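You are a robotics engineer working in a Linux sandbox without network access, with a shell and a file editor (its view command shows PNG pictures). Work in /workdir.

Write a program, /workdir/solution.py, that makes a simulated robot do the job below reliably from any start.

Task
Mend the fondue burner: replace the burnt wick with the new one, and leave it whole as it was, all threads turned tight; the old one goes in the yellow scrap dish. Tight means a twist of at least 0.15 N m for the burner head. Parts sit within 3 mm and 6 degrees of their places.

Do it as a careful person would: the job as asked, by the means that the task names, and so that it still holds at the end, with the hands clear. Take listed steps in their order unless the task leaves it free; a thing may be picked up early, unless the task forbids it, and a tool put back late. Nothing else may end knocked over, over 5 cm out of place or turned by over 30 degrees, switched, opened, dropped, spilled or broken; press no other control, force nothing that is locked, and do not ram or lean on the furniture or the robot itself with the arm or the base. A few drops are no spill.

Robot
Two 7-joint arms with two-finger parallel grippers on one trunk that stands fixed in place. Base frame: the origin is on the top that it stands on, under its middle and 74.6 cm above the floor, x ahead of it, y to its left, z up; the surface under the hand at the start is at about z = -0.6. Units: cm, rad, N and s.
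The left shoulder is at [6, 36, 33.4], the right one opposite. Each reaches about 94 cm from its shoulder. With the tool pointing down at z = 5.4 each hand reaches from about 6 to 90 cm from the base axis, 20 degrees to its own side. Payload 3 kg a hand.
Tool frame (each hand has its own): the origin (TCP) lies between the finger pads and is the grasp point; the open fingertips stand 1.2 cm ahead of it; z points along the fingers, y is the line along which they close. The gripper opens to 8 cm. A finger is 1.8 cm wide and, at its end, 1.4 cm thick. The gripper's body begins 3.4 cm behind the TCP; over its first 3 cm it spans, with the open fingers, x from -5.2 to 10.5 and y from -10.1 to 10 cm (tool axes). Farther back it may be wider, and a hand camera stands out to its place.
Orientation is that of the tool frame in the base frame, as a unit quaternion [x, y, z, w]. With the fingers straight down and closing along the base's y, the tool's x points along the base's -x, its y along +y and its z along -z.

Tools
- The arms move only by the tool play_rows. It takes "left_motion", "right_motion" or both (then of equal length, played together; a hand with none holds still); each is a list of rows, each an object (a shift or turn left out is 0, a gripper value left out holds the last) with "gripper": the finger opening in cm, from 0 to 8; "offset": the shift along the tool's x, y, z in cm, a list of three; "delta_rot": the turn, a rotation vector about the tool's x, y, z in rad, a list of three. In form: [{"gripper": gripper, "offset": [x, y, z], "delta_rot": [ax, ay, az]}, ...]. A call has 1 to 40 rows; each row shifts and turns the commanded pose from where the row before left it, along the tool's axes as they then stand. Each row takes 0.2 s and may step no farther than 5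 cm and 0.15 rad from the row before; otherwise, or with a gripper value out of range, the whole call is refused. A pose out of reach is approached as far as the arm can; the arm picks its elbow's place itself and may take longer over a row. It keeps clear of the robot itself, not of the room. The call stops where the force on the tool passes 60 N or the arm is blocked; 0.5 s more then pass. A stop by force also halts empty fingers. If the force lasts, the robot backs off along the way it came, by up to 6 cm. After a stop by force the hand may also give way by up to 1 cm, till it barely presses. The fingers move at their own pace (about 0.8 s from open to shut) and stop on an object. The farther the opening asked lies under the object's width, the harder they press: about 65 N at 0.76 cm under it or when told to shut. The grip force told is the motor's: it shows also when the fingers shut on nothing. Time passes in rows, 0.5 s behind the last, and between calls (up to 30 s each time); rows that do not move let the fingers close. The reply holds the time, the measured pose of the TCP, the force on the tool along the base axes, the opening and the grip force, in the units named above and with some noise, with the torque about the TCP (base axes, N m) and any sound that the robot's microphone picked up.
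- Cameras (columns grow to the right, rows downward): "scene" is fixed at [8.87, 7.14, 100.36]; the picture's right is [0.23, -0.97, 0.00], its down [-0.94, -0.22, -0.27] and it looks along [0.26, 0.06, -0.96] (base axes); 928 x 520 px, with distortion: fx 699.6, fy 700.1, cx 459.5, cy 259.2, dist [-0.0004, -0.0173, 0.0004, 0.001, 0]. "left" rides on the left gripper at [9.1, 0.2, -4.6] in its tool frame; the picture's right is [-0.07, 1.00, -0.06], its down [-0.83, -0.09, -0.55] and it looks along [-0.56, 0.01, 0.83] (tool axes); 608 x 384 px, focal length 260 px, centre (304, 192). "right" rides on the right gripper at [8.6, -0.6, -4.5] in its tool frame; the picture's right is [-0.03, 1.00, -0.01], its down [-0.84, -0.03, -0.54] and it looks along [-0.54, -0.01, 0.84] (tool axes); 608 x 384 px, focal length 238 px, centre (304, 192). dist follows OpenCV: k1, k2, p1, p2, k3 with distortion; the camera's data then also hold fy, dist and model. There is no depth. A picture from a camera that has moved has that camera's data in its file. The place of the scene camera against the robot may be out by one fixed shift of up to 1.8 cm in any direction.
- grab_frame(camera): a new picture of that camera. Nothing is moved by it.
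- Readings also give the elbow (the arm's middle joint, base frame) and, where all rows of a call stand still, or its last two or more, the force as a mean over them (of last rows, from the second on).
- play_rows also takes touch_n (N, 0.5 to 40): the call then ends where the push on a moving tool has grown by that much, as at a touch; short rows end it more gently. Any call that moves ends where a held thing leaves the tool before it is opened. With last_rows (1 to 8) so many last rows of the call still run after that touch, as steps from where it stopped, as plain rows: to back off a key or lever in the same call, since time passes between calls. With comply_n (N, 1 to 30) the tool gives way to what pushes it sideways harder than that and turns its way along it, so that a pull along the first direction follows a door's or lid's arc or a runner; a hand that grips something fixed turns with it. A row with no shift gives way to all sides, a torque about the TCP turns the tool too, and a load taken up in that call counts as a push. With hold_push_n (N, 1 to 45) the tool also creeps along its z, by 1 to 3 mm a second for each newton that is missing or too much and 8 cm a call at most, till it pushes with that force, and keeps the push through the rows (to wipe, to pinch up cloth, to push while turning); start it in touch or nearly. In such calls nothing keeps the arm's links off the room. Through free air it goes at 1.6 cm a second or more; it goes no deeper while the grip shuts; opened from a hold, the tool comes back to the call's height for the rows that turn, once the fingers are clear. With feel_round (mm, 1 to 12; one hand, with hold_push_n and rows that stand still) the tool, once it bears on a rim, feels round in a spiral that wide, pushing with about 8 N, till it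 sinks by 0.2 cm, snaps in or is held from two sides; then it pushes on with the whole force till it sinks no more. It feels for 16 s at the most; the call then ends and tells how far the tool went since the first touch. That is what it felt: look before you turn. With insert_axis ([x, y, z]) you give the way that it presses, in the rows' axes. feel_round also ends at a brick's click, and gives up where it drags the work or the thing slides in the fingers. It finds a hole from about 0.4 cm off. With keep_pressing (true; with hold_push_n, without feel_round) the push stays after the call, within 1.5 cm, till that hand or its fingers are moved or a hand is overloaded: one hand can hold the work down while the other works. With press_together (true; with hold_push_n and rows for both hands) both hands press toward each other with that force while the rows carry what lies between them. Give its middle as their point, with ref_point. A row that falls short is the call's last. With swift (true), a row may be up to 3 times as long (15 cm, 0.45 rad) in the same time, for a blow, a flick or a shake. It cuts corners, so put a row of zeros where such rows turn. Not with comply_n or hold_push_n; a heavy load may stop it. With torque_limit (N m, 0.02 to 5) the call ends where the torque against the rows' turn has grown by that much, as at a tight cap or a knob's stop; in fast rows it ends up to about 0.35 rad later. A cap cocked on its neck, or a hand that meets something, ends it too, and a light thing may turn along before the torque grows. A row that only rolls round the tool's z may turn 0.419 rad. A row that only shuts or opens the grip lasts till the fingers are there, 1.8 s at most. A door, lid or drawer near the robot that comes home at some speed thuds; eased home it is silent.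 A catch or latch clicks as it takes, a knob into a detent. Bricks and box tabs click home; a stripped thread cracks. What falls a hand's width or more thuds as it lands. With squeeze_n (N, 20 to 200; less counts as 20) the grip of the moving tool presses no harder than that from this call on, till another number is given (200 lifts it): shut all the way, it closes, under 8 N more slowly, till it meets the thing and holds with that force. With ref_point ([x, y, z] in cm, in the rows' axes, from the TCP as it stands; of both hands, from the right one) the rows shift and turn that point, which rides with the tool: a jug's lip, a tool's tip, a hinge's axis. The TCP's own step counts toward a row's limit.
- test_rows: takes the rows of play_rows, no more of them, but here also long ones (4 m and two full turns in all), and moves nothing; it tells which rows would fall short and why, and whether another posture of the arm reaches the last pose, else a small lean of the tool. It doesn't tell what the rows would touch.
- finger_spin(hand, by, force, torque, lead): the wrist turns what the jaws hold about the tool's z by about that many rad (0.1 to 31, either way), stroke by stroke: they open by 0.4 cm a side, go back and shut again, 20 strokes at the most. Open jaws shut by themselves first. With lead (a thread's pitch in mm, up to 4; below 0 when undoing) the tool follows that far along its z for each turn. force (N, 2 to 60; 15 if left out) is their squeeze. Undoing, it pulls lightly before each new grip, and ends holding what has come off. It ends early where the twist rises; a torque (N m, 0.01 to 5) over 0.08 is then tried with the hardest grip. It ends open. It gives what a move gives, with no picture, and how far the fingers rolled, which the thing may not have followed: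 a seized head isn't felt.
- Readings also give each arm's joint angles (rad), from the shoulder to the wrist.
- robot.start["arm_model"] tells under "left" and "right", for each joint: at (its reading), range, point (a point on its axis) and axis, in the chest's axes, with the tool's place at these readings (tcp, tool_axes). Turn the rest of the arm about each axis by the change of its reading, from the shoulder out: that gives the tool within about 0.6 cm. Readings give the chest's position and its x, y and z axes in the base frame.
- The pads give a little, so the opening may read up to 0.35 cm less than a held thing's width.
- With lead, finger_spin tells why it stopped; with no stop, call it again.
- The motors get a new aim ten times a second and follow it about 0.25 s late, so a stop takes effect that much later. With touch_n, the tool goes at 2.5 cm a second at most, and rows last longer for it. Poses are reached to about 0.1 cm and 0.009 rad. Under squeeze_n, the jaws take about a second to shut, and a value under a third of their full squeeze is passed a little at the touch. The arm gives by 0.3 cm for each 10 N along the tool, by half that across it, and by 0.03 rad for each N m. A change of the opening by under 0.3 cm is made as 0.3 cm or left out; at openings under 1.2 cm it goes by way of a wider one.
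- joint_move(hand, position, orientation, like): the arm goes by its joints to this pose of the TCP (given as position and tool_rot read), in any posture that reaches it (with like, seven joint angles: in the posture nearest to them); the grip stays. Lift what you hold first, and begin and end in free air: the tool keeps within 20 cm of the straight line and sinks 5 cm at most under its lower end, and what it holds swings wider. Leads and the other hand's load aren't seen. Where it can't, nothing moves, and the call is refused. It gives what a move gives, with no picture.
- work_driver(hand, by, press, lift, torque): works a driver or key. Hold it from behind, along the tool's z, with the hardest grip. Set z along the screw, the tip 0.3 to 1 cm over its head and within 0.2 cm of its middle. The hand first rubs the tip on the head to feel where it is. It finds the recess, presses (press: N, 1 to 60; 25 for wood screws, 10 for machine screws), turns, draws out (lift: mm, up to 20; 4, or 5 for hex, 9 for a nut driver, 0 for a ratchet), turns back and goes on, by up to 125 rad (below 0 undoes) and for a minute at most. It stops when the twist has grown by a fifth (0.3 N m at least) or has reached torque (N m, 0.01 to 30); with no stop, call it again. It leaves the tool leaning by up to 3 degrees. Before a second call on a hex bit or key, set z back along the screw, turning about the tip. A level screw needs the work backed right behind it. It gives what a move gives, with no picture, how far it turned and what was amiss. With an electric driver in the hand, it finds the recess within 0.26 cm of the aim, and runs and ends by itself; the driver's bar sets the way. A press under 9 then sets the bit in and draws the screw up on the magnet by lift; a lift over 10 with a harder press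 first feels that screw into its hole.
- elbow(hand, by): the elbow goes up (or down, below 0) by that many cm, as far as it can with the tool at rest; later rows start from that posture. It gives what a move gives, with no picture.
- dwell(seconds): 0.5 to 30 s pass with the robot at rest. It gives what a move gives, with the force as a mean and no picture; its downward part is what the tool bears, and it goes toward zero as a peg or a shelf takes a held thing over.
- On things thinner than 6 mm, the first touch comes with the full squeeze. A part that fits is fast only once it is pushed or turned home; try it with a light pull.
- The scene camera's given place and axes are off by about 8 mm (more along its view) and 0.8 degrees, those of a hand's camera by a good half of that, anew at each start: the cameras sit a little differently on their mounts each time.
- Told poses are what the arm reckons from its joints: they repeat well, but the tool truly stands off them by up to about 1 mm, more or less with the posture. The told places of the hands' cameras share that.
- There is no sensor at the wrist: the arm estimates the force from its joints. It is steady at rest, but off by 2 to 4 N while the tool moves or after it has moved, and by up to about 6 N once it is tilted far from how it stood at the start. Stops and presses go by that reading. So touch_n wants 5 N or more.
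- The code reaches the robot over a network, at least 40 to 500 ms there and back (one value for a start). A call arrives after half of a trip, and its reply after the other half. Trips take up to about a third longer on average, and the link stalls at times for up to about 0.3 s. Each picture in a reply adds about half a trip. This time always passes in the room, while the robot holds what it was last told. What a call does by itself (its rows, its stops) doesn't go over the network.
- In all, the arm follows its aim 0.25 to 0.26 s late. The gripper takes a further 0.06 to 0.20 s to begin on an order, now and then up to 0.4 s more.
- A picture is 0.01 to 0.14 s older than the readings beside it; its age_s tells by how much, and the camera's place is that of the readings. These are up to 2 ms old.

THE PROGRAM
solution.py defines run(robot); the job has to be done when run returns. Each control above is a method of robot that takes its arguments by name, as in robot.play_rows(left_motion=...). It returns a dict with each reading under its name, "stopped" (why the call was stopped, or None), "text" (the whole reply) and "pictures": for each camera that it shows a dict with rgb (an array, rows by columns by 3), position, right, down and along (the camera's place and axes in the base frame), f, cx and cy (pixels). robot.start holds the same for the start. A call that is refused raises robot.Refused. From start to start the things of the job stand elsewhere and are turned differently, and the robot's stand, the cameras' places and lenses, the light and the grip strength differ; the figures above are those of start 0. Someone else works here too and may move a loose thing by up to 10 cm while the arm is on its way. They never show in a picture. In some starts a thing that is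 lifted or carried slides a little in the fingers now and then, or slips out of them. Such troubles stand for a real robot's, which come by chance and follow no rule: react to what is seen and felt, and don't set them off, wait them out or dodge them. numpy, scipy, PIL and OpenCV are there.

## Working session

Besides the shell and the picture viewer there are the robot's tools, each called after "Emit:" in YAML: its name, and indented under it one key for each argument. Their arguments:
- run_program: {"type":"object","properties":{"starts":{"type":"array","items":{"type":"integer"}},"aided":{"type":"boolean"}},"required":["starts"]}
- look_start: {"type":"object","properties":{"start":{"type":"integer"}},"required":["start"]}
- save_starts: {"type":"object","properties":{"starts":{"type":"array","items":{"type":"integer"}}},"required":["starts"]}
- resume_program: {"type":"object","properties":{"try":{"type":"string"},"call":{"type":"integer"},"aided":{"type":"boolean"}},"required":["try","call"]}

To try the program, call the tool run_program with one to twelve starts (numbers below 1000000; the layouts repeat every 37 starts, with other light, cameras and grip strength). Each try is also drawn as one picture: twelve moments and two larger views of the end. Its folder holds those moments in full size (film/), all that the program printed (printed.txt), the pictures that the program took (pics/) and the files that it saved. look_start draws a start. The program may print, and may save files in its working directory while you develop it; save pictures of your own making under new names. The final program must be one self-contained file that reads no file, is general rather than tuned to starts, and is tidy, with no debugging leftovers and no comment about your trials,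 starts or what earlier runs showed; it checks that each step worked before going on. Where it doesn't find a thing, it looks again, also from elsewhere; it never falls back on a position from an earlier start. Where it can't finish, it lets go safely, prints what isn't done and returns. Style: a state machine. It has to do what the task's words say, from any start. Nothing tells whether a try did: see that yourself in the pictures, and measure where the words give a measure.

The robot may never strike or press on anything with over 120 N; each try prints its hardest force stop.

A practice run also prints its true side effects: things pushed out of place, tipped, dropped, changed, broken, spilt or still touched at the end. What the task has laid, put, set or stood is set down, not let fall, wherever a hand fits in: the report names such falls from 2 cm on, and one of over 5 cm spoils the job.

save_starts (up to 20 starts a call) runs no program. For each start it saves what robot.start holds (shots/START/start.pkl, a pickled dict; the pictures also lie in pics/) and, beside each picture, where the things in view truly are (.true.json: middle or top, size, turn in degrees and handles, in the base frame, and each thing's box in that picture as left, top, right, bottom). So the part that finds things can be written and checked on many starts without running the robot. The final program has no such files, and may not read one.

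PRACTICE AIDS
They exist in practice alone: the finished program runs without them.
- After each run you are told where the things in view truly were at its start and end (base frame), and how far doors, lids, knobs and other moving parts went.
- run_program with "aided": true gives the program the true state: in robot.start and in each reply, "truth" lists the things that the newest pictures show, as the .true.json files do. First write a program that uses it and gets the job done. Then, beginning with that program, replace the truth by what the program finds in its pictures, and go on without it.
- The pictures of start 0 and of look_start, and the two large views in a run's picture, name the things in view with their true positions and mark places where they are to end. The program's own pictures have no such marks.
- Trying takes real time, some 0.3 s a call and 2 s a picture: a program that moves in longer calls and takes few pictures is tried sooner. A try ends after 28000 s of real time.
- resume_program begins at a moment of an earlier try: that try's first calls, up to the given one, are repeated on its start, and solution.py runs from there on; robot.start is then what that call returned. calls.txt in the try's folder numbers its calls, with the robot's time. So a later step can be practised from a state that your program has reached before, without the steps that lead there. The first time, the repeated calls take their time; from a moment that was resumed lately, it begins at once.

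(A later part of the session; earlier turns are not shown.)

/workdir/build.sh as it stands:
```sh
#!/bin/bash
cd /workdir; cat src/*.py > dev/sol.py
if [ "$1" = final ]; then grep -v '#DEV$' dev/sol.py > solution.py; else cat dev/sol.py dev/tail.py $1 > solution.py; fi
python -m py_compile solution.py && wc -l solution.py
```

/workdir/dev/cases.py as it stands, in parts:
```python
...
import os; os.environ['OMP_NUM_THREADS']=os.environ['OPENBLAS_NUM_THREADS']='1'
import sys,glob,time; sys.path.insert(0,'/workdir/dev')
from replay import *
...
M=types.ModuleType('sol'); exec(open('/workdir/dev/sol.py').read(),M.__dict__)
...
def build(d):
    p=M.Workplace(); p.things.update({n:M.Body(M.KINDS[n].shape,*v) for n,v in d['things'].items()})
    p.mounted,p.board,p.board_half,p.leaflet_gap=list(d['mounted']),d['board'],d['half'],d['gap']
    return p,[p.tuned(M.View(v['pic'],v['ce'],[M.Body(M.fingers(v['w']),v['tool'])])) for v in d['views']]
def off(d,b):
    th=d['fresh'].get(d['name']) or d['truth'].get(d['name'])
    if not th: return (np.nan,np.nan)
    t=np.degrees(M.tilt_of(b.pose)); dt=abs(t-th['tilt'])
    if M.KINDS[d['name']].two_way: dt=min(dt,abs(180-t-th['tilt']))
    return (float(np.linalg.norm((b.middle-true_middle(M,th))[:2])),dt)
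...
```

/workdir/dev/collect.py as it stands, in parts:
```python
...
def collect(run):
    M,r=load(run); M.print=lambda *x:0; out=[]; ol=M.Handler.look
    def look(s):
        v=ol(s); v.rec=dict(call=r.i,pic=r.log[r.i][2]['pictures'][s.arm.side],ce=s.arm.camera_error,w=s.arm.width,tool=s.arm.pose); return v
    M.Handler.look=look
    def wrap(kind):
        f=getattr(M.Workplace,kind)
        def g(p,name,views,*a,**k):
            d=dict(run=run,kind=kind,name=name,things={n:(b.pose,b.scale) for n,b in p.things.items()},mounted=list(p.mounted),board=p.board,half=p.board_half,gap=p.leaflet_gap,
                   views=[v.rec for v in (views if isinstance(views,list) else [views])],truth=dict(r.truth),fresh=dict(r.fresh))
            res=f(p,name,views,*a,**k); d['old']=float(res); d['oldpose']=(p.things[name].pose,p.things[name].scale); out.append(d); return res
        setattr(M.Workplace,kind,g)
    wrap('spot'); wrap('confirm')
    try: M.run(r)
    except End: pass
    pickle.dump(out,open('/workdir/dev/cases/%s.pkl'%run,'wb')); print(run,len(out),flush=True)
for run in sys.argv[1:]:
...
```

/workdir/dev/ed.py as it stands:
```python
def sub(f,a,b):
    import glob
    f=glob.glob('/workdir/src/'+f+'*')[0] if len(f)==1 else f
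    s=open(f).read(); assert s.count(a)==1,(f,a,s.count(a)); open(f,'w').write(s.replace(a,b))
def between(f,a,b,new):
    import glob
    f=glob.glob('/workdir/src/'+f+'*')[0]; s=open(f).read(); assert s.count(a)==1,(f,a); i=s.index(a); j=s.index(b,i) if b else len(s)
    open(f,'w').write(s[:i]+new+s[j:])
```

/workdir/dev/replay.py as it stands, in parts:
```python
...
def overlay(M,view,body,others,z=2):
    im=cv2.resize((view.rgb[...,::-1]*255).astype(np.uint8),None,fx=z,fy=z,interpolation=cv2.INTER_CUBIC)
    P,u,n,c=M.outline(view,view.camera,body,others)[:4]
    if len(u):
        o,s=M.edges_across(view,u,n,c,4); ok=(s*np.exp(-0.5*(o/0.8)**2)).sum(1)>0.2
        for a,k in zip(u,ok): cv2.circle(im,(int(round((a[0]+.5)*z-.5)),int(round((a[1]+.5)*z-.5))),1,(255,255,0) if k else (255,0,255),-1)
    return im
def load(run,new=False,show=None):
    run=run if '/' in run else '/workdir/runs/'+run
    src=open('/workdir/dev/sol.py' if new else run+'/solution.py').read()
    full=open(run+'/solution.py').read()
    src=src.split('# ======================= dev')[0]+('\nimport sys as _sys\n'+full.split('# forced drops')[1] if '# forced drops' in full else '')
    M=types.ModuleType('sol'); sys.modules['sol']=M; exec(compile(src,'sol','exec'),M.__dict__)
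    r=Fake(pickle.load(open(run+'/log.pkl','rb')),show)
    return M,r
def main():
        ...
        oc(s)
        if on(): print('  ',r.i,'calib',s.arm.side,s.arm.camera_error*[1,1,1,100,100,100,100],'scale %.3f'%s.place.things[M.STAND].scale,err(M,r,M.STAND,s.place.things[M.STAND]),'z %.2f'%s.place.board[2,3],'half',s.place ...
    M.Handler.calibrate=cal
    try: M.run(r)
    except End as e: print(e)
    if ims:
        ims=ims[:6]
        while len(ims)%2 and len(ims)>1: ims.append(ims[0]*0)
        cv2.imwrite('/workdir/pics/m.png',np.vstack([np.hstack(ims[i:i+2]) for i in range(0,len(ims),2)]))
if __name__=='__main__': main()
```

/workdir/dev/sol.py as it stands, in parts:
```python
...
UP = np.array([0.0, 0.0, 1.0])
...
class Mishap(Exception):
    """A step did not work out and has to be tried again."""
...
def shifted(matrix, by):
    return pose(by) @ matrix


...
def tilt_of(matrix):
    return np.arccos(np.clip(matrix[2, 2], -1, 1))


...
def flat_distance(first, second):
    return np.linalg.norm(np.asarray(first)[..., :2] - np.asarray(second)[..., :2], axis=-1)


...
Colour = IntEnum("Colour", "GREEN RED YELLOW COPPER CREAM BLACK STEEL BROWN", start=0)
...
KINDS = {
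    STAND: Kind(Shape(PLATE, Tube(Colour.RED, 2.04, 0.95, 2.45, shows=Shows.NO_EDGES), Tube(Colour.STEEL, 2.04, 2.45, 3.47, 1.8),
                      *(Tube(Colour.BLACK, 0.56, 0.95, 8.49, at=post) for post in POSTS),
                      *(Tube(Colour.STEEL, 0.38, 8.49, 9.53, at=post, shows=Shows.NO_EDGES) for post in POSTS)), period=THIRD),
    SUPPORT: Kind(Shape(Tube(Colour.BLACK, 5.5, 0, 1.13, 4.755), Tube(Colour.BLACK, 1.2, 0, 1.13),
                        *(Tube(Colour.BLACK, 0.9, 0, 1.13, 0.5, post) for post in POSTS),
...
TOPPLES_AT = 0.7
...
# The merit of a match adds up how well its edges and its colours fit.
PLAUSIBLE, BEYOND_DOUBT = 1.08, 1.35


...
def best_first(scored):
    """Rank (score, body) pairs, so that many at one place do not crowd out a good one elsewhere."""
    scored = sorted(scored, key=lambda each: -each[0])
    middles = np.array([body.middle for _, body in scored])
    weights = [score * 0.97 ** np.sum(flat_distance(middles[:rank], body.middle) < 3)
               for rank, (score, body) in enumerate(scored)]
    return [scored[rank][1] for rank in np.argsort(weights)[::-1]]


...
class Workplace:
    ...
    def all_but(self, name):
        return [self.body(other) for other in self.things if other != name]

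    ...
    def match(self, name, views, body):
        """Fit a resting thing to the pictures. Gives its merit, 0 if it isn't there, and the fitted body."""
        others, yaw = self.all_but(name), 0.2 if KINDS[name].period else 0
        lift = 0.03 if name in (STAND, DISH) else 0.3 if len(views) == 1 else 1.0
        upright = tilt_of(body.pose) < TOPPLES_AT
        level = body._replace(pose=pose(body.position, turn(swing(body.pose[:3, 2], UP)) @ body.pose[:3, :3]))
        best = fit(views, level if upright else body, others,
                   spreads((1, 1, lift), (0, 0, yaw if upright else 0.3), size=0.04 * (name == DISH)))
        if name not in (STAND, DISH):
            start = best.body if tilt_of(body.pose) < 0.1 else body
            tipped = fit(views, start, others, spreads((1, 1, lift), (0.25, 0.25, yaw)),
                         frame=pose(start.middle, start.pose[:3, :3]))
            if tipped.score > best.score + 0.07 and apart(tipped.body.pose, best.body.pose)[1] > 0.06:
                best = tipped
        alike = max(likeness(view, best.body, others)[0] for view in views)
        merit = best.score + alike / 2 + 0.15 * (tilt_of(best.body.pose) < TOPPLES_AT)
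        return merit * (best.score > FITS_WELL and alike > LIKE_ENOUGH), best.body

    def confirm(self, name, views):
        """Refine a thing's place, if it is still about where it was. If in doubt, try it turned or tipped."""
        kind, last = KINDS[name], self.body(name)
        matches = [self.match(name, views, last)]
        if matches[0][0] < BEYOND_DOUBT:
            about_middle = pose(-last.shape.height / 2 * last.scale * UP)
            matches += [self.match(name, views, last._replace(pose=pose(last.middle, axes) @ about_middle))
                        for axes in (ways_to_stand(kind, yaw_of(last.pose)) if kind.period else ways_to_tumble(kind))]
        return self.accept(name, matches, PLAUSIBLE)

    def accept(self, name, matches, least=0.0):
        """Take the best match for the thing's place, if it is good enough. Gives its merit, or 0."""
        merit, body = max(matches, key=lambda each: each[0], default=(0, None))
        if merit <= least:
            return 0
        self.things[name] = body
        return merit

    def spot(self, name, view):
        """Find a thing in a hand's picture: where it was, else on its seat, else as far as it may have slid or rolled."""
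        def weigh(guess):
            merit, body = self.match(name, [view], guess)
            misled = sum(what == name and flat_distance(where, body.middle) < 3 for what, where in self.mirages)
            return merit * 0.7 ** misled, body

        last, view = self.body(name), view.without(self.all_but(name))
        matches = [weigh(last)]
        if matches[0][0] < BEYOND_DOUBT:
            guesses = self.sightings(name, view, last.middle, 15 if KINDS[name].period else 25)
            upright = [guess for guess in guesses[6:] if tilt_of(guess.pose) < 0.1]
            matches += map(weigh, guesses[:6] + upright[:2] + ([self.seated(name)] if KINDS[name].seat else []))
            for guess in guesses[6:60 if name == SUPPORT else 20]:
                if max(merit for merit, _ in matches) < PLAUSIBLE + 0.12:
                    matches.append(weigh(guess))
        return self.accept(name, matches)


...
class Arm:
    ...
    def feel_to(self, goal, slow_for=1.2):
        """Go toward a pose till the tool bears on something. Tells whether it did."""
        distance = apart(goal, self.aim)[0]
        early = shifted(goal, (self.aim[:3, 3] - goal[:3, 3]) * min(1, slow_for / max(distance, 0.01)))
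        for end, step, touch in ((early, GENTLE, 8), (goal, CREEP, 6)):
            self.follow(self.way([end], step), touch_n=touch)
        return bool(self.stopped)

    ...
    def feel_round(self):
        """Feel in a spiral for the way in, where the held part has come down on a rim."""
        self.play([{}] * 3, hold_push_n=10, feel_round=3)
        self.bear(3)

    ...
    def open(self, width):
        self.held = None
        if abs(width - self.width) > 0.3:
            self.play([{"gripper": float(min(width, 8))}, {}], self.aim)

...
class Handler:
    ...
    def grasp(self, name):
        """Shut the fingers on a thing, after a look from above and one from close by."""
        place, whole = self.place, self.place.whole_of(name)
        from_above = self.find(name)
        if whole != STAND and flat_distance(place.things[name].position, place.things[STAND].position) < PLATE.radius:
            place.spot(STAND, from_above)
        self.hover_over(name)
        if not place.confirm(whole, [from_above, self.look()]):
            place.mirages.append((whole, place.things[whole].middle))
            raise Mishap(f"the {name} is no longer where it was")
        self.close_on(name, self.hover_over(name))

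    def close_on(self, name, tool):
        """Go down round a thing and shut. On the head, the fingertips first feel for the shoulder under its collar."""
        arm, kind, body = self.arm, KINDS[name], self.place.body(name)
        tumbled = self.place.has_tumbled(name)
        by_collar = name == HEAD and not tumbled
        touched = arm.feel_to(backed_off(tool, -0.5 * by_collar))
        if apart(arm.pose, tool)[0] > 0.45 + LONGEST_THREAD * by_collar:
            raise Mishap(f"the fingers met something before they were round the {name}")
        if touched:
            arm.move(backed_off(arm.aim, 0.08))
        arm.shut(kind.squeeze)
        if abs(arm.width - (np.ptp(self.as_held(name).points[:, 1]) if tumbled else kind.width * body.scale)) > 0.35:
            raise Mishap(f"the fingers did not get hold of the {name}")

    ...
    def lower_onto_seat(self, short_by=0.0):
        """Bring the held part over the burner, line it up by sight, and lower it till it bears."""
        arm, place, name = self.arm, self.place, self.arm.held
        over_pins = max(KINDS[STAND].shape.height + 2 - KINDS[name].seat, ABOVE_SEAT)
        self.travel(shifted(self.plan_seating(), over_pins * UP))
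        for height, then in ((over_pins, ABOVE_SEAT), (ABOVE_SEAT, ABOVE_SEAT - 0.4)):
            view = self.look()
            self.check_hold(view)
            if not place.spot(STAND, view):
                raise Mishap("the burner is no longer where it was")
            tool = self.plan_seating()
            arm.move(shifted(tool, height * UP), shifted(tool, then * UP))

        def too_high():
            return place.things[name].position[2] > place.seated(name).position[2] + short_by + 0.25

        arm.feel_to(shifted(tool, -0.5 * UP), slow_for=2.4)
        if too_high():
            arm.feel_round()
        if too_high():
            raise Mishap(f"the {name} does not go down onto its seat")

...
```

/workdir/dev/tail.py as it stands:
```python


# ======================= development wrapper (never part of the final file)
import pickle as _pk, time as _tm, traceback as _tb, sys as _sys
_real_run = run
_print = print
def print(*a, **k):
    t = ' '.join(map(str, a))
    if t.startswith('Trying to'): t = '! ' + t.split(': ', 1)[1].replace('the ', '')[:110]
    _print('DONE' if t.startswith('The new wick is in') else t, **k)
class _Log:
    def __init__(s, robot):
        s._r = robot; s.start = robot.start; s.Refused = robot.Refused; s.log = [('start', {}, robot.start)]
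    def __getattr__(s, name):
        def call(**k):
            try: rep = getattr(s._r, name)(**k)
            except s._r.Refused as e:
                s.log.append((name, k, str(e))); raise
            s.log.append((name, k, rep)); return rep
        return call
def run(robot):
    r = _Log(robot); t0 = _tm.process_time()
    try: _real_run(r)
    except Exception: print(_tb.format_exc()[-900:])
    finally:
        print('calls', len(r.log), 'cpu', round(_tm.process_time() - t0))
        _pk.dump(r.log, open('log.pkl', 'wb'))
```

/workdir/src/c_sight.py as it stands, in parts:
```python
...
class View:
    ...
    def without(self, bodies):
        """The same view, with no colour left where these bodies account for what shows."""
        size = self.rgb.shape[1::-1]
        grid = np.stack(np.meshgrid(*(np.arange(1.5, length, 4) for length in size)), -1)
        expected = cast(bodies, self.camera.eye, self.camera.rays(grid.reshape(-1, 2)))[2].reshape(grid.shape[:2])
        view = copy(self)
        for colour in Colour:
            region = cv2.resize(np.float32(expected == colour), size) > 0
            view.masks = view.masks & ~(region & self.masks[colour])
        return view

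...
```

```bash
cd /workdir && cat /tmp/bash_jobs.1000/1f1ef0492176/stdout | tail -15; cat > dev/worse.py <<'E'
import pickle,sys
R=pickle.load(open('/tmp/res_%s.pkl'%sys.argv[1],'rb'))
good=lambda e,n:e[0]<(1.5 if n=='pot support' else 0.6) and e[1]<20
for x in R:
    o=x['old'] and good(x['olderr'],x['name']); n=x['new'] and good(x['err'],x['name'])
    if (o and not n) or (n and x['new']<1.12) or (not n and x['new']>1.08):
        print(x['run'][:3]+x['run'][9:].rjust(4),x['call'],x['kind'],x['name'],'t%d'%x['tilt'],'' if x['seen'] else 'unseen','old %.2f (%.1f %.0f) new %.2f (%.1f %.0f)'%(x['old'],*x['olderr'],x['new'],*x['err']))
E
python dev/worse.py a
```

```text
029_start16 48;029_start17 60;029_start2 48;029_start22 51;029_start26 52;1798 solution.py
spot burner stand 359 old ok/wrong 359 0 new ok 359 [1.31 1.33 1.33 1.34] med 1.52 wrong [] cpu 3
spot pot support 46 old ok/wrong 31 2 new ok 41 [0.72 1.09 1.1  1.24] med 1.47 wrong [] cpu 23
spot snuffer 104 old ok/wrong 33 66 new ok 65 [0.93 0.96 0.97 0.97] med 1.16 wrong [1.49 1.38 1.28 1.27 1.23 1.2  1.15] cpu 10
spot burner head 147 old ok/wrong 38 67 new ok 99 [1.2  1.28 1.31 1.33] med 1.46 wrong [1.39 1.33 1.32 1.24 1.16 1.14 1.11] cpu 7
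spot burnt wick 55 old ok/wrong 54 1 new ok 51 [1.12 1.23 1.34 1.37] med 1.53 wrong [1.52 1.16 1.13] cpu 3
spot new wick 94 old ok/wrong 76 9 new ok 77 [1.2  1.21 1.26 1.26] med 1.52 wrong [1.6  1.53 1.48 1.42 1.4  1.35 1.32] cpu 4
spot scrap dish 124 old ok/wrong 123 0 new ok 124 [1.14 1.16 1.17 1.17] med 1.37 wrong [] cpu 3
confirm burner stand 249 old ok/wrong 247 0 new ok 249 [1.26 1.26 1.29 1.31] med 1.51 wrong [] cpu 2
confirm pot support 46 old ok/wrong 45 0 new ok 45 [1.26 1.28 1.37 1.38] med 1.53 wrong [] cpu 5
confirm snuffer 46 old ok/wrong 46 0 new ok 46 [1.18 1.24 1.28 1.29] med 1.42 wrong [] cpu 5
confirm burner head 61 old ok/wrong 55 0 new ok 55 [1.18 1.36 1.37 1.38] med 1.48 wrong [] cpu 7
confirm burnt wick 10 old ok/wrong 10 0 new ok 10 [1.25 1.36 1.37 1.39] med 1.51 wrong [] cpu 2
confirm new wick 69 old ok/wrong 63 1 new ok 63 [1.16 1.22 1.24 1.25] med 1.46 wrong [] cpu 2
029  17 27 spot new wick t0  old 1.00 (0.2 0) new 1.53 (37.0 12)
030  30 25 spot new wick t0  old 0.00 (28.2 0) new 1.40 (0.7 0)
030  30 29 spot new wick t0  old 1.00 (0.7 16) new 1.48 (0.7 16)
030  41 35 spot new wick t21  old 1.00 (0.2 21) new 1.42 (0.2 21)
030  54 27 spot new wick t0  old 0.00 (27.7 0) new 1.35 (0.8 0)
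031   1 210 spot burnt wick t90  old 1.00 (0.2 0) new 1.52 (0.3 53)
031   1 213 spot burnt wick t90  old 1.00 (0.5 77) new 1.12 (0.1 0)
031  11 132 spot pot support t40  old 0.00 (14.5 40) new 1.10 (1.2 0)
031  11 183 spot pot support t40  old 0.00 (4.5 40) new 1.09 (1.0 1)
031  11 186 spot pot support t40  old 0.00 (6.2 40) new 0.72 (1.0 1)
031   5 249 spot burnt wick t0  old 1.00 (0.2 0) new 1.16 (0.1 32)
031  57 39 spot new wick t0  old 1.00 (0.3 25) new 1.60 (0.3 25)
031  57 309 spot new wick t90  old 1.00 (0.2 0) new 1.15 (0.9 64)
031   7 263 spot new wick t90  old 0.00 (19.9 90) new 1.19 (0.2 46)
031   7 267 spot new wick t90  old 1.00 (25.0 90) new 1.11 (2.6 15)
036   1 316 spot burner head t29  old 1.10 (13.9 12) new 1.14 (0.2 94)
036   1 438 spot burner head t29  old 0.77 (31.1 46) new 1.24 (1.6 11)
036   1 459 spot burner head t29  old 0.00 (23.2 29) new 1.32 (1.7 103)
036   1 500 spot burner head t29  old 0.91 (26.2 61) new 1.39 (0.8 1)
036   1 512 spot burner head t29  old 0.89 (26.2 93) new 1.10 (0.9 71)
036   1 596 spot burner head t29  old 0.98 (12.0 61) new 1.11 (0.6 121)
036   1 746 spot burner head t29  old 0.74 (31.1 61) new 1.16 (0.9 5)
036   1 764 spot burner head t29  old 0.93 (16.9 71) new 1.33 (1.5 107)
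036 101 683 spot snuffer t126  old 1.05 (0.1 7) new 1.09 (0.1 5)
036 101 686 spot snuffer t126  old 0.96 (6.9 36) new 1.04 (0.4 1)
036 101 689 spot snuffer t126  old 0.85 (8.6 36) new 1.07 (0.1 3)
036 101 726 spot snuffer t126  old 1.14 (18.3 25) new 1.10 (0.0 3)
036 101 742 spot snuffer t126  old 0.86 (19.1 68) new 1.09 (0.1 3)
036 101 762 spot snuffer t126  old 1.22 (5.6 36) new 1.03 (0.2 3)
036 101 772 spot snuffer t126  old 1.33 (14.0 37) new 1.10 (0.8 3)
036 101 784 spot snuffer t126  old 1.22 (9.2 36) new 1.07 (0.1 2)
036 101 787 spot snuffer t126  old 1.19 (10.0 36) new 1.20 (0.8 1)
036 101 791 spot snuffer t126  old 1.20 (10.6 36) new 1.38 (27.4 22)
036 101 795 spot snuffer t126  old 1.12 (7.1 36) new 1.14 (20.0 36)
036 101 798 spot snuffer t126  old 1.08 (6.7 36) new 1.01 (0.1 3)
036 101 806 spot snuffer t126  old 1.26 (9.1 36) new 1.00 (0.2 3)
036 101 809 spot snuffer t126  old 1.06 (9.8 36) new 1.03 (0.2 6)
036 101 824 spot snuffer t126  old 1.06 (6.9 36) new 1.10 (0.0 3)
036 101 827 spot snuffer t126  old 1.02 (23.0 44) new 1.10 (0.4 0)
036 101 852 spot snuffer t126  old 1.29 (6.1 36) new 1.06 (0.2 3)
036 101 855 spot snuffer t126  old 1.09 (4.4 36) new 1.10 (0.0 3)
036 101 859 spot snuffer t126  old 1.22 (6.5 36) new 0.97 (0.0 3)
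036 101 867 spot snuffer t126  old 0.95 (0.1 11) new 1.06 (0.1 3)
036 101 870 spot snuffer t126  old 1.03 (6.7 36) new 1.10 (0.1 3)
036 101 873 spot snuffer t126  old 0.90 (6.0 35) new 1.01 (0.1 3)
036 101 884 spot snuffer t126  old 1.05 (9.7 36) new 0.93 (0.2 5)
036 101 891 spot snuffer t126  old 0.86 (30.5 69) new 1.28 (41.0 0)
036 101 895 spot snuffer t126  old 1.18 (0.8 22) new 1.23 (0.6 3)
036 101 918 spot snuffer t126  old 0.92 (23.2 26) new 0.97 (0.1 3)
036 101 934 spot snuffer t126  old 1.28 (5.7 36) new 1.06 (0.1 3)
036 101 941 spot snuffer t126  old 0.93 (0.4 16) new 1.08 (0.1 3)
036 101 944 spot snuffer t126  old 1.02 (23.7 50) new 1.09 (0.1 3)
036 101 1012 spot snuffer t126  old 1.25 (12.1 36) new 1.27 (27.8 3)
036 101 1016 spot snuffer t126  old 0.89 (8.4 37) new 1.05 (0.1 3)
036 101 1019 spot snuffer t126  old 0.93 (9.6 112) new 1.07 (0.1 3)
036 101 1027 spot snuffer t126  old 1.27 (8.7 36) new 0.96 (0.1 3)
036 101 1036 spot snuffer t126  old 0.83 (41.6 63) new 1.14 (34.9 3)
036 101 1062 spot snuffer t126  old 0.84 (0.1 11) new 1.15 (0.8 6)
036 101 1068 spot snuffer t126  old 1.17 (15.1 36) new 1.00 (0.1 3)
036 101 1100 spot snuffer t126  old 1.39 (27.6 115) new 1.49 (26.6 96)
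036  11 266 spot burnt wick t0  old 1.36 (0.4 0) new 0.00 (0.0 0)
036  11 315 spot new wick t90  old 1.33 (0.0 0) new 1.32 (0.3 75)
036   7 247 spot burnt wick t90  old 1.39 (0.1 0) new 1.13 (0.2 57)
```

```bash
cd /workdir && cat > /tmp/e.py <<'E'
import sys; sys.path.insert(0,'/workdir/dev')
from ed import *
sub('d','PLAUSIBLE, BEYOND_DOUBT = 1.08, 1.35\n','''PLAUSIBLE, LIKELY, BEYOND_DOUBT = 0.93, 1.2, 1.35


def rank(match):
    """Of two matches of like merit, the upright one is the likelier."""
    merit, body = match
    return merit and merit + 0.15 * (tilt_of(body.pose) < 0.3)
''')
sub('d','''    weights = [score * 0.97 ** np.sum(flat_distance(middles[:rank], body.middle) < 3)
               for rank, (score, body) in enumerate(scored)]
    return [scored[rank][1] for rank in np.argsort(weights)[::-1]]''','''    weights = [score * 0.97 ** np.sum(flat_distance(middles[:k], body.middle) < 3)
               for k, (score, body) in enumerate(scored)]
    return [scored[k][1] for k in np.argsort(weights)[::-1]]''')
sub('d','''        merit = best.score + alike / 2 + 0.15 * (tilt_of(best.body.pose) < TOPPLES_AT)
        return merit * (best''','''        return (best.score + alike / 2) * (best''')
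sub('d','''        if matches[0][0] < BEYOND_DOUBT:
            about''','''        if rank(matches[0]) < BEYOND_DOUBT:
            about''')
sub('d','''        if matches[0][0] < BEYOND_DOUBT:
            guesses''','''        if rank(matches[0]) < BEYOND_DOUBT:
            guesses''')
sub('d','max(matches, key=lambda each: each[0], default=(0, None))','max(matches, key=rank, default=(0, None))')
sub('d','if max(merit for merit, _ in matches) < PLAUSIBLE + 0.12:','if max(map(rank, matches)) < LIKELY:')
sub('d','''            return merit * 0.7 ** misled, body''','''            return merit * 0.7 ** misled * 0.985 ** max(flat_distance(body.middle, last.middle) - 10, 0), body''')
sub('/workdir/dev/worse.py',"x['new']<1.12) or (not n and x['new']>1.08)","x['new']<0.98) or (not n and x['new']>1.0 and x['err'][0]>2)")
E
python /tmp/e.py && ./build.sh && cat > dev/case.py <<'E'
"""case.py run:call:name .. : picture of the newest code's result and the mask"""
import sys; sys.path.insert(0,'/workdir/dev')
from cases import *
ims=[]
for a in sys.argv[1:]:
    run,c,name=a.split(':')
    d=[d for d in pickle.load(open('/workdir/dev/cases/%s.pkl'%run,'rb')) if d['views'][-1]['call']==int(c) and d['name']==name][0]
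    p,vs=build(d); m=p.spot(name,vs[0]) if d['kind']=='spot' else p.confirm(name,vs); v=vs[-1].without(p.all_but(name))
    print(a,d['kind'],round(m,2),off(d,p.things[name]))
    k=v.masks[M.KINDS[name].shape.solids[0].colour]
    ims.append(np.hstack([overlay(M,v,p.things[name],p.all_but(name),1),np.repeat(k[...,None],3,2).astype(np.uint8)*255]))
cv2.imwrite('/workdir/pics/m.png',np.vstack(ims))
E
python dev/case.py "036_start11:266:burnt wick" "031_start5:249:burnt wick" "029_start17:27:new wick"
```

```text
1803 solution.py
036_start11:266:burnt wick spot 0 (0.0253467350801267, np.float64(0.0607332339930988))
031_start5:249:burnt wick spot 1.01 (0.11635355770334775, np.float64(32.04912464413439))
029_start17:27:new wick spot 1.14 (0.2957367542274023, np.float64(0.0))
```

View /workdir/pics/m.png

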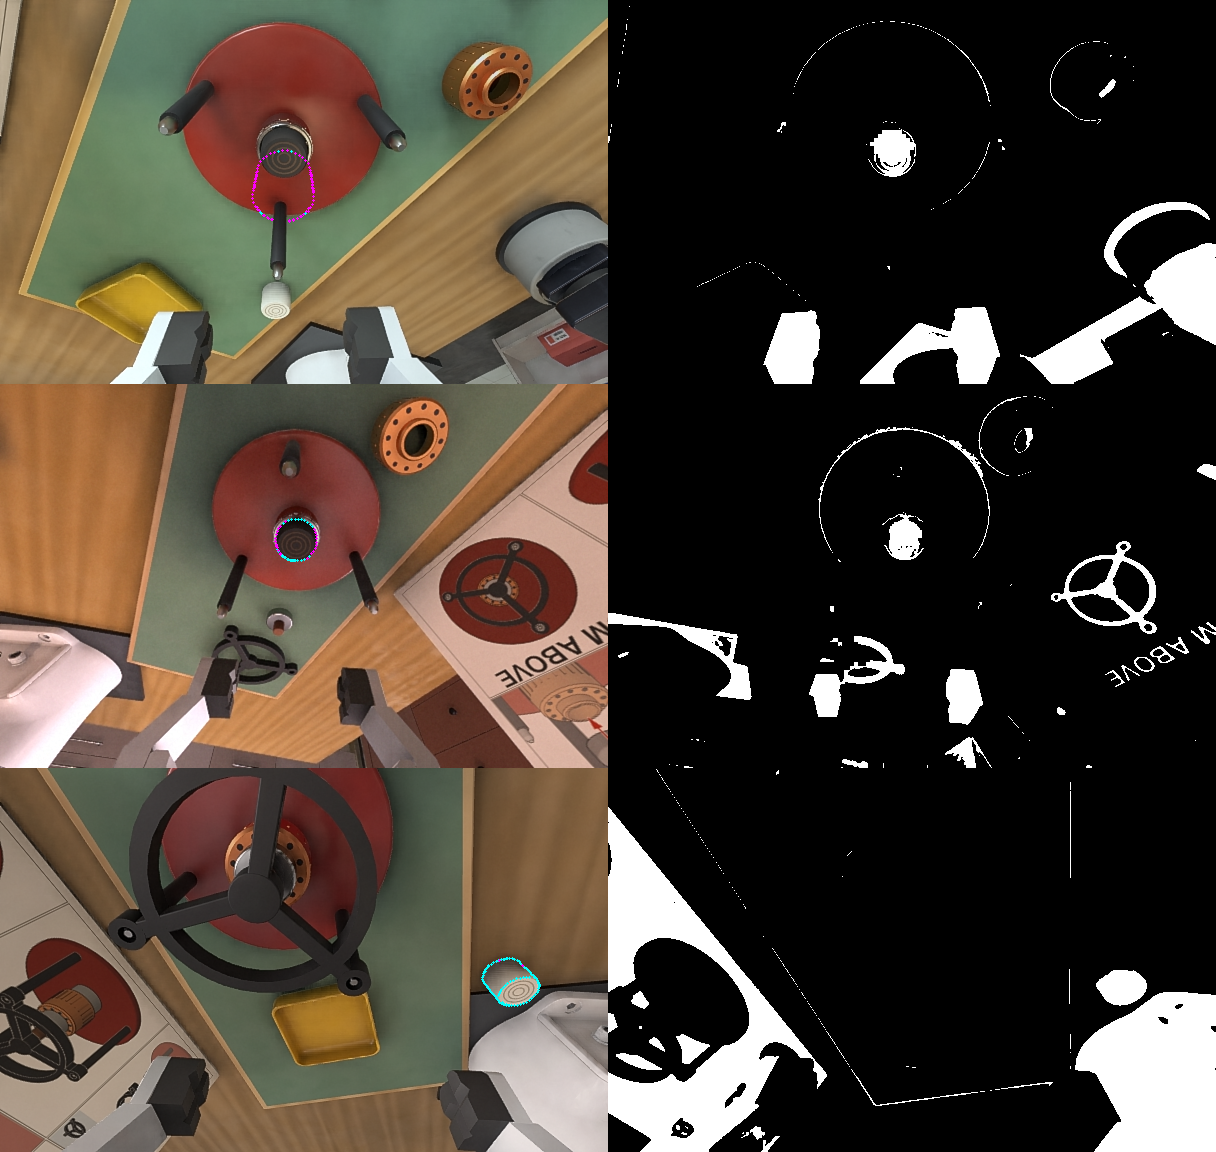

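```bash
cd /workdir && cat > /tmp/e.py <<'E'
import sys; sys.path.insert(0,'/workdir/dev')
from ed import *
sub('c','        for colour in Colour:\n','        for colour in (Colour.RED, Colour.YELLOW, Colour.COPPER, Colour.CREAM, Colour.BLACK):\n')
sub('f','''        arm.feel_to(shifted(tool, -0.5 * UP), slow_for=2.4)
        if too_high():
            arm.feel_round()
''','''        for _ in range(3):  # the force is read so roughly that a touch may be none
            if too_high() and arm.push < 15:
                arm.feel_to(shifted(tool, -0.5 * UP), slow_for=2.4)
        if too_high():
            arm.feel_round()
''')
E
python /tmp/e.py && ./build.sh && python dev/replay.py 036_start33 -c 396,404 | tail -9 | cut -c1-330
```

```text
1805 solution.py
396 grab left look<look<lower_onto_seat<fit_head
398 t714 l move<lower_onto_seat<fit_head [24.78, 4.66, 9.7] F [0.6, 0.4, -1.8] Tz 0.1 w 2.44 j3,7 1.004 -1.225  
399 t715 l feel_to<lower_onto_seat<fit_head [24.8, 4.71, 8.82] F [1.1, -0.3, -0.8] Tz 0.07 w 2.44 j3,7 0.969 -1.075  
400 t718 l feel_to<lower_onto_seat<fit_head [24.89, 4.6, 7.75] F [0.9, 0.1, -1.1] Tz 0.06 w 2.44 j3,7 0.829 -0.951 row 13 (left hand): TOUCH 
401 t726 l feel_round<lower_onto_seat<fit_head [24.97, 4.67, 7.2] F [1.7, -0.2, -2.4] Tz 0.16 w 2.44 j3,7 0.77 -0.904 row 3 (left hand): the force on the tool passed its limit at 78 N (the readings are from after the stop); the commanded pose is now the measured one ['the left tool went since the first touch: [0.21, 0.03, -0.04]
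402 t728 l bear<feel_round<lower_onto_seat<fit_he [24.97, 4.67, 7.2] F [-0.1, 2.2, 5.6] Tz 0.2 w 2.44 j3,7 0.77 -0.904  
403 t795 l spin<run_down<fit_head [25.04, 4.81, 7.02] F [1.5, -0.4, -1.7] Tz 0.12 w 3.79 j3,7 0.853 -1.141  ['fingers rolled: 16.005', 'strokes: 7']
404 t848 l spin<run_down<fit_head [25.17, 4.96, 6.85] F [0.5, 0.4, -1.6] Tz 0.02 w 3.94 j3,7 0.806 -0.925 the twist at the wrist rose to the torque asked for ['fingers rolled: 9.879', 'strokes: 6']
log ends
```

```bash
cd /workdir && timeout 570 python dev/cases.py b "name not in ('burner stand','scrap dish') and kind=='spot' and not (run in ('036_start101','036_start1') and views[-1]['call']%3)" && python dev/worse.py b
```

```text
spot pot support 45 old ok/wrong 30 2 new ok 40 [0.8  0.96 1.04 1.1 ] med 1.32 wrong [] cpu 21
spot snuffer 55 old ok/wrong 29 24 new ok 40 [0.96 0.97 1.01 1.01] med 1.23 wrong [1.11 1.11 1.05 0.92 0.91 0.88 0.88] cpu 9
spot burner head 77 old ok/wrong 36 26 new ok 55 [0.97 1.05 1.05 1.11] med 1.34 wrong [1.1  0.86 0.84 0.84 0.64] cpu 7
spot burnt wick 53 old ok/wrong 52 1 new ok 53 [1.06 1.12 1.22 1.22] med 1.37 wrong [] cpu 3
spot new wick 90 old ok/wrong 72 9 new ok 74 [0.93 0.98 0.99 1.06] med 1.37 wrong [1.45 1.33 1.27 1.16 1.03 1.01 0.98] cpu 3
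029  22 27 spot new wick t0  old 1.00 (0.1 0) new 0.98 (0.1 0)
030  54 27 spot new wick t0  old 0.00 (27.7 0) new 0.93 (0.6 0)
031  11 186 spot pot support t40  old 0.00 (6.2 40) new 0.80 (1.0 1)
031   5 67 spot pot support t7  old 1.00 (0.3 1) new 0.96 (0.3 1)
031  57 309 spot new wick t90  old 1.00 (0.2 0) new 1.01 (18.3 75)
036   1 795 spot burner head t29  old 1.08 (13.8 12) new 0.97 (0.2 1)
036 101 795 spot snuffer t126  old 1.12 (7.1 36) new 1.05 (20.0 36)
036 101 891 spot snuffer t126  old 0.86 (30.5 69) new 1.11 (41.0 0)
036 101 918 spot snuffer t126  old 0.92 (23.2 26) new 0.97 (0.1 3)
036 101 1062 spot snuffer t126  old 0.84 (0.1 11) new 1.11 (0.8 6)
036 101 1068 spot snuffer t126  old 1.17 (15.1 36) new 0.96 (0.1 3)
036  11 315 spot new wick t90  old 1.33 (0.0 0) new 1.16 (0.3 76)
```

```bash
cd /workdir && python dev/case.py "031_start57:309:new wick" "036_start11:315:new wick" "029_start22:27:new wick"
```

```text
031_start57:309:new wick spot 1.01 (18.332275405138514, np.float64(75.20338657964214))
036_start11:315:new wick spot 1.16 (0.26920614342871807, np.float64(75.77119510664781))
029_start22:27:new wick spot 0.98 (0.13616513023990356, np.float64(0.0))
```

View /workdir/pics/m.png

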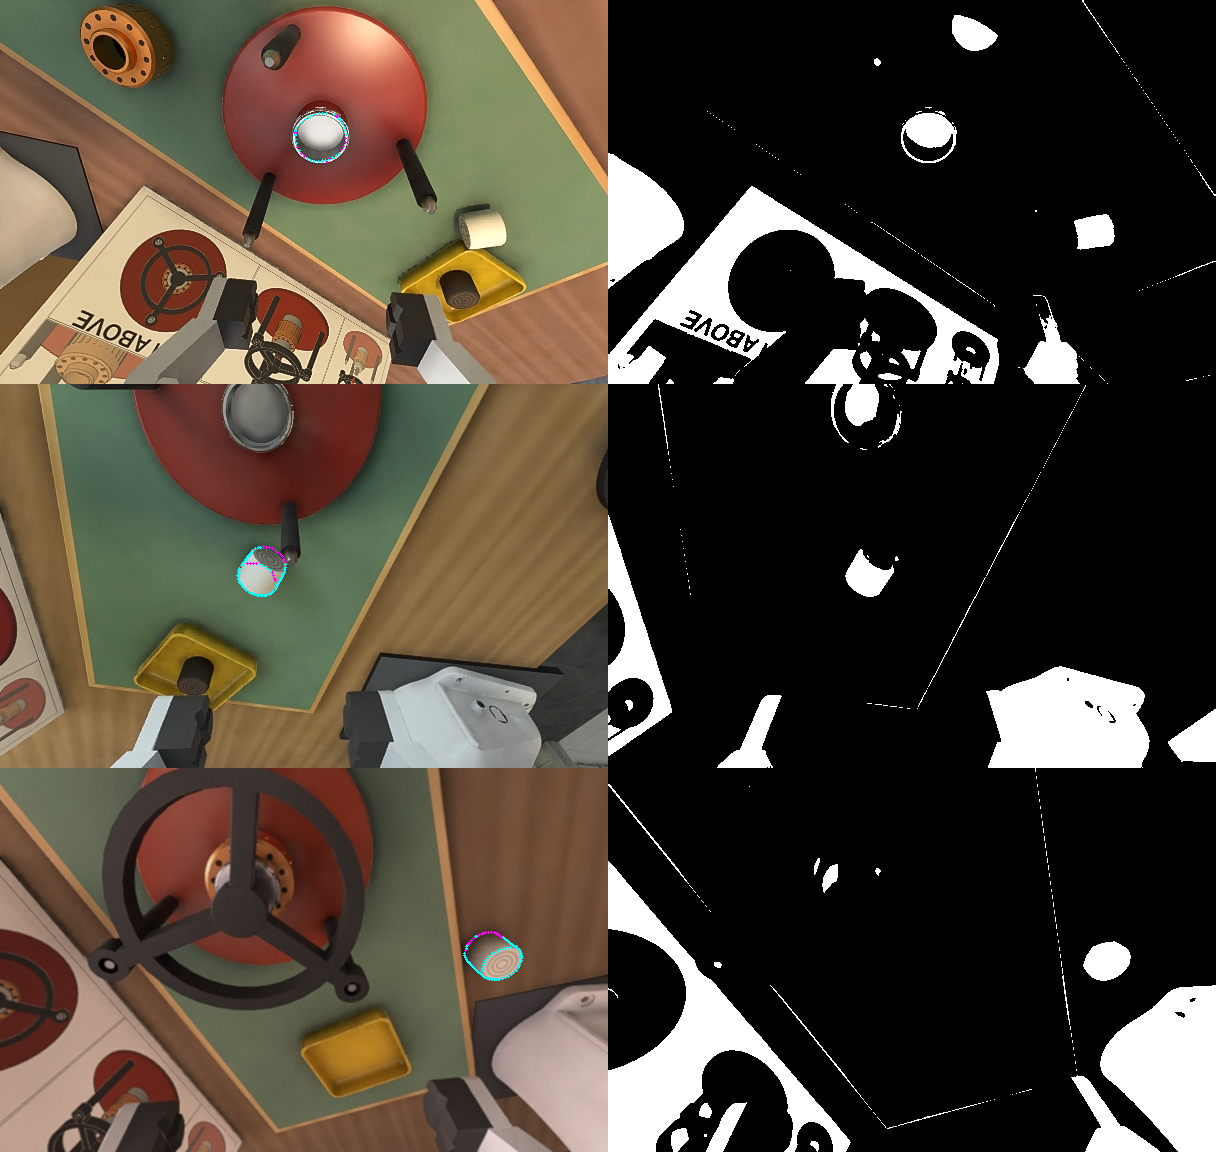

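```bash
cd /workdir && cat > /tmp/e.py <<'E'
import sys; sys.path.insert(0,'/workdir/dev')
from ed import *
sub('f','            place.mirages.append((whole, place.things[whole].middle))\n','            place.doubt(whole)\n')
sub('f','''            raise Mishap(f"the fingers did not get hold''','''            self.place.doubt(name)
            raise Mishap(f"the fingers did not get hold''')
sub('d','''    def spot(self, name, view):''','''    def doubt(self, name):
        self.mirages.append((name, self.body(name).middle))

    def spot(self, name, view):''')
E
python /tmp/e.py && ./build.sh
```

```text
1809 solution.py
```

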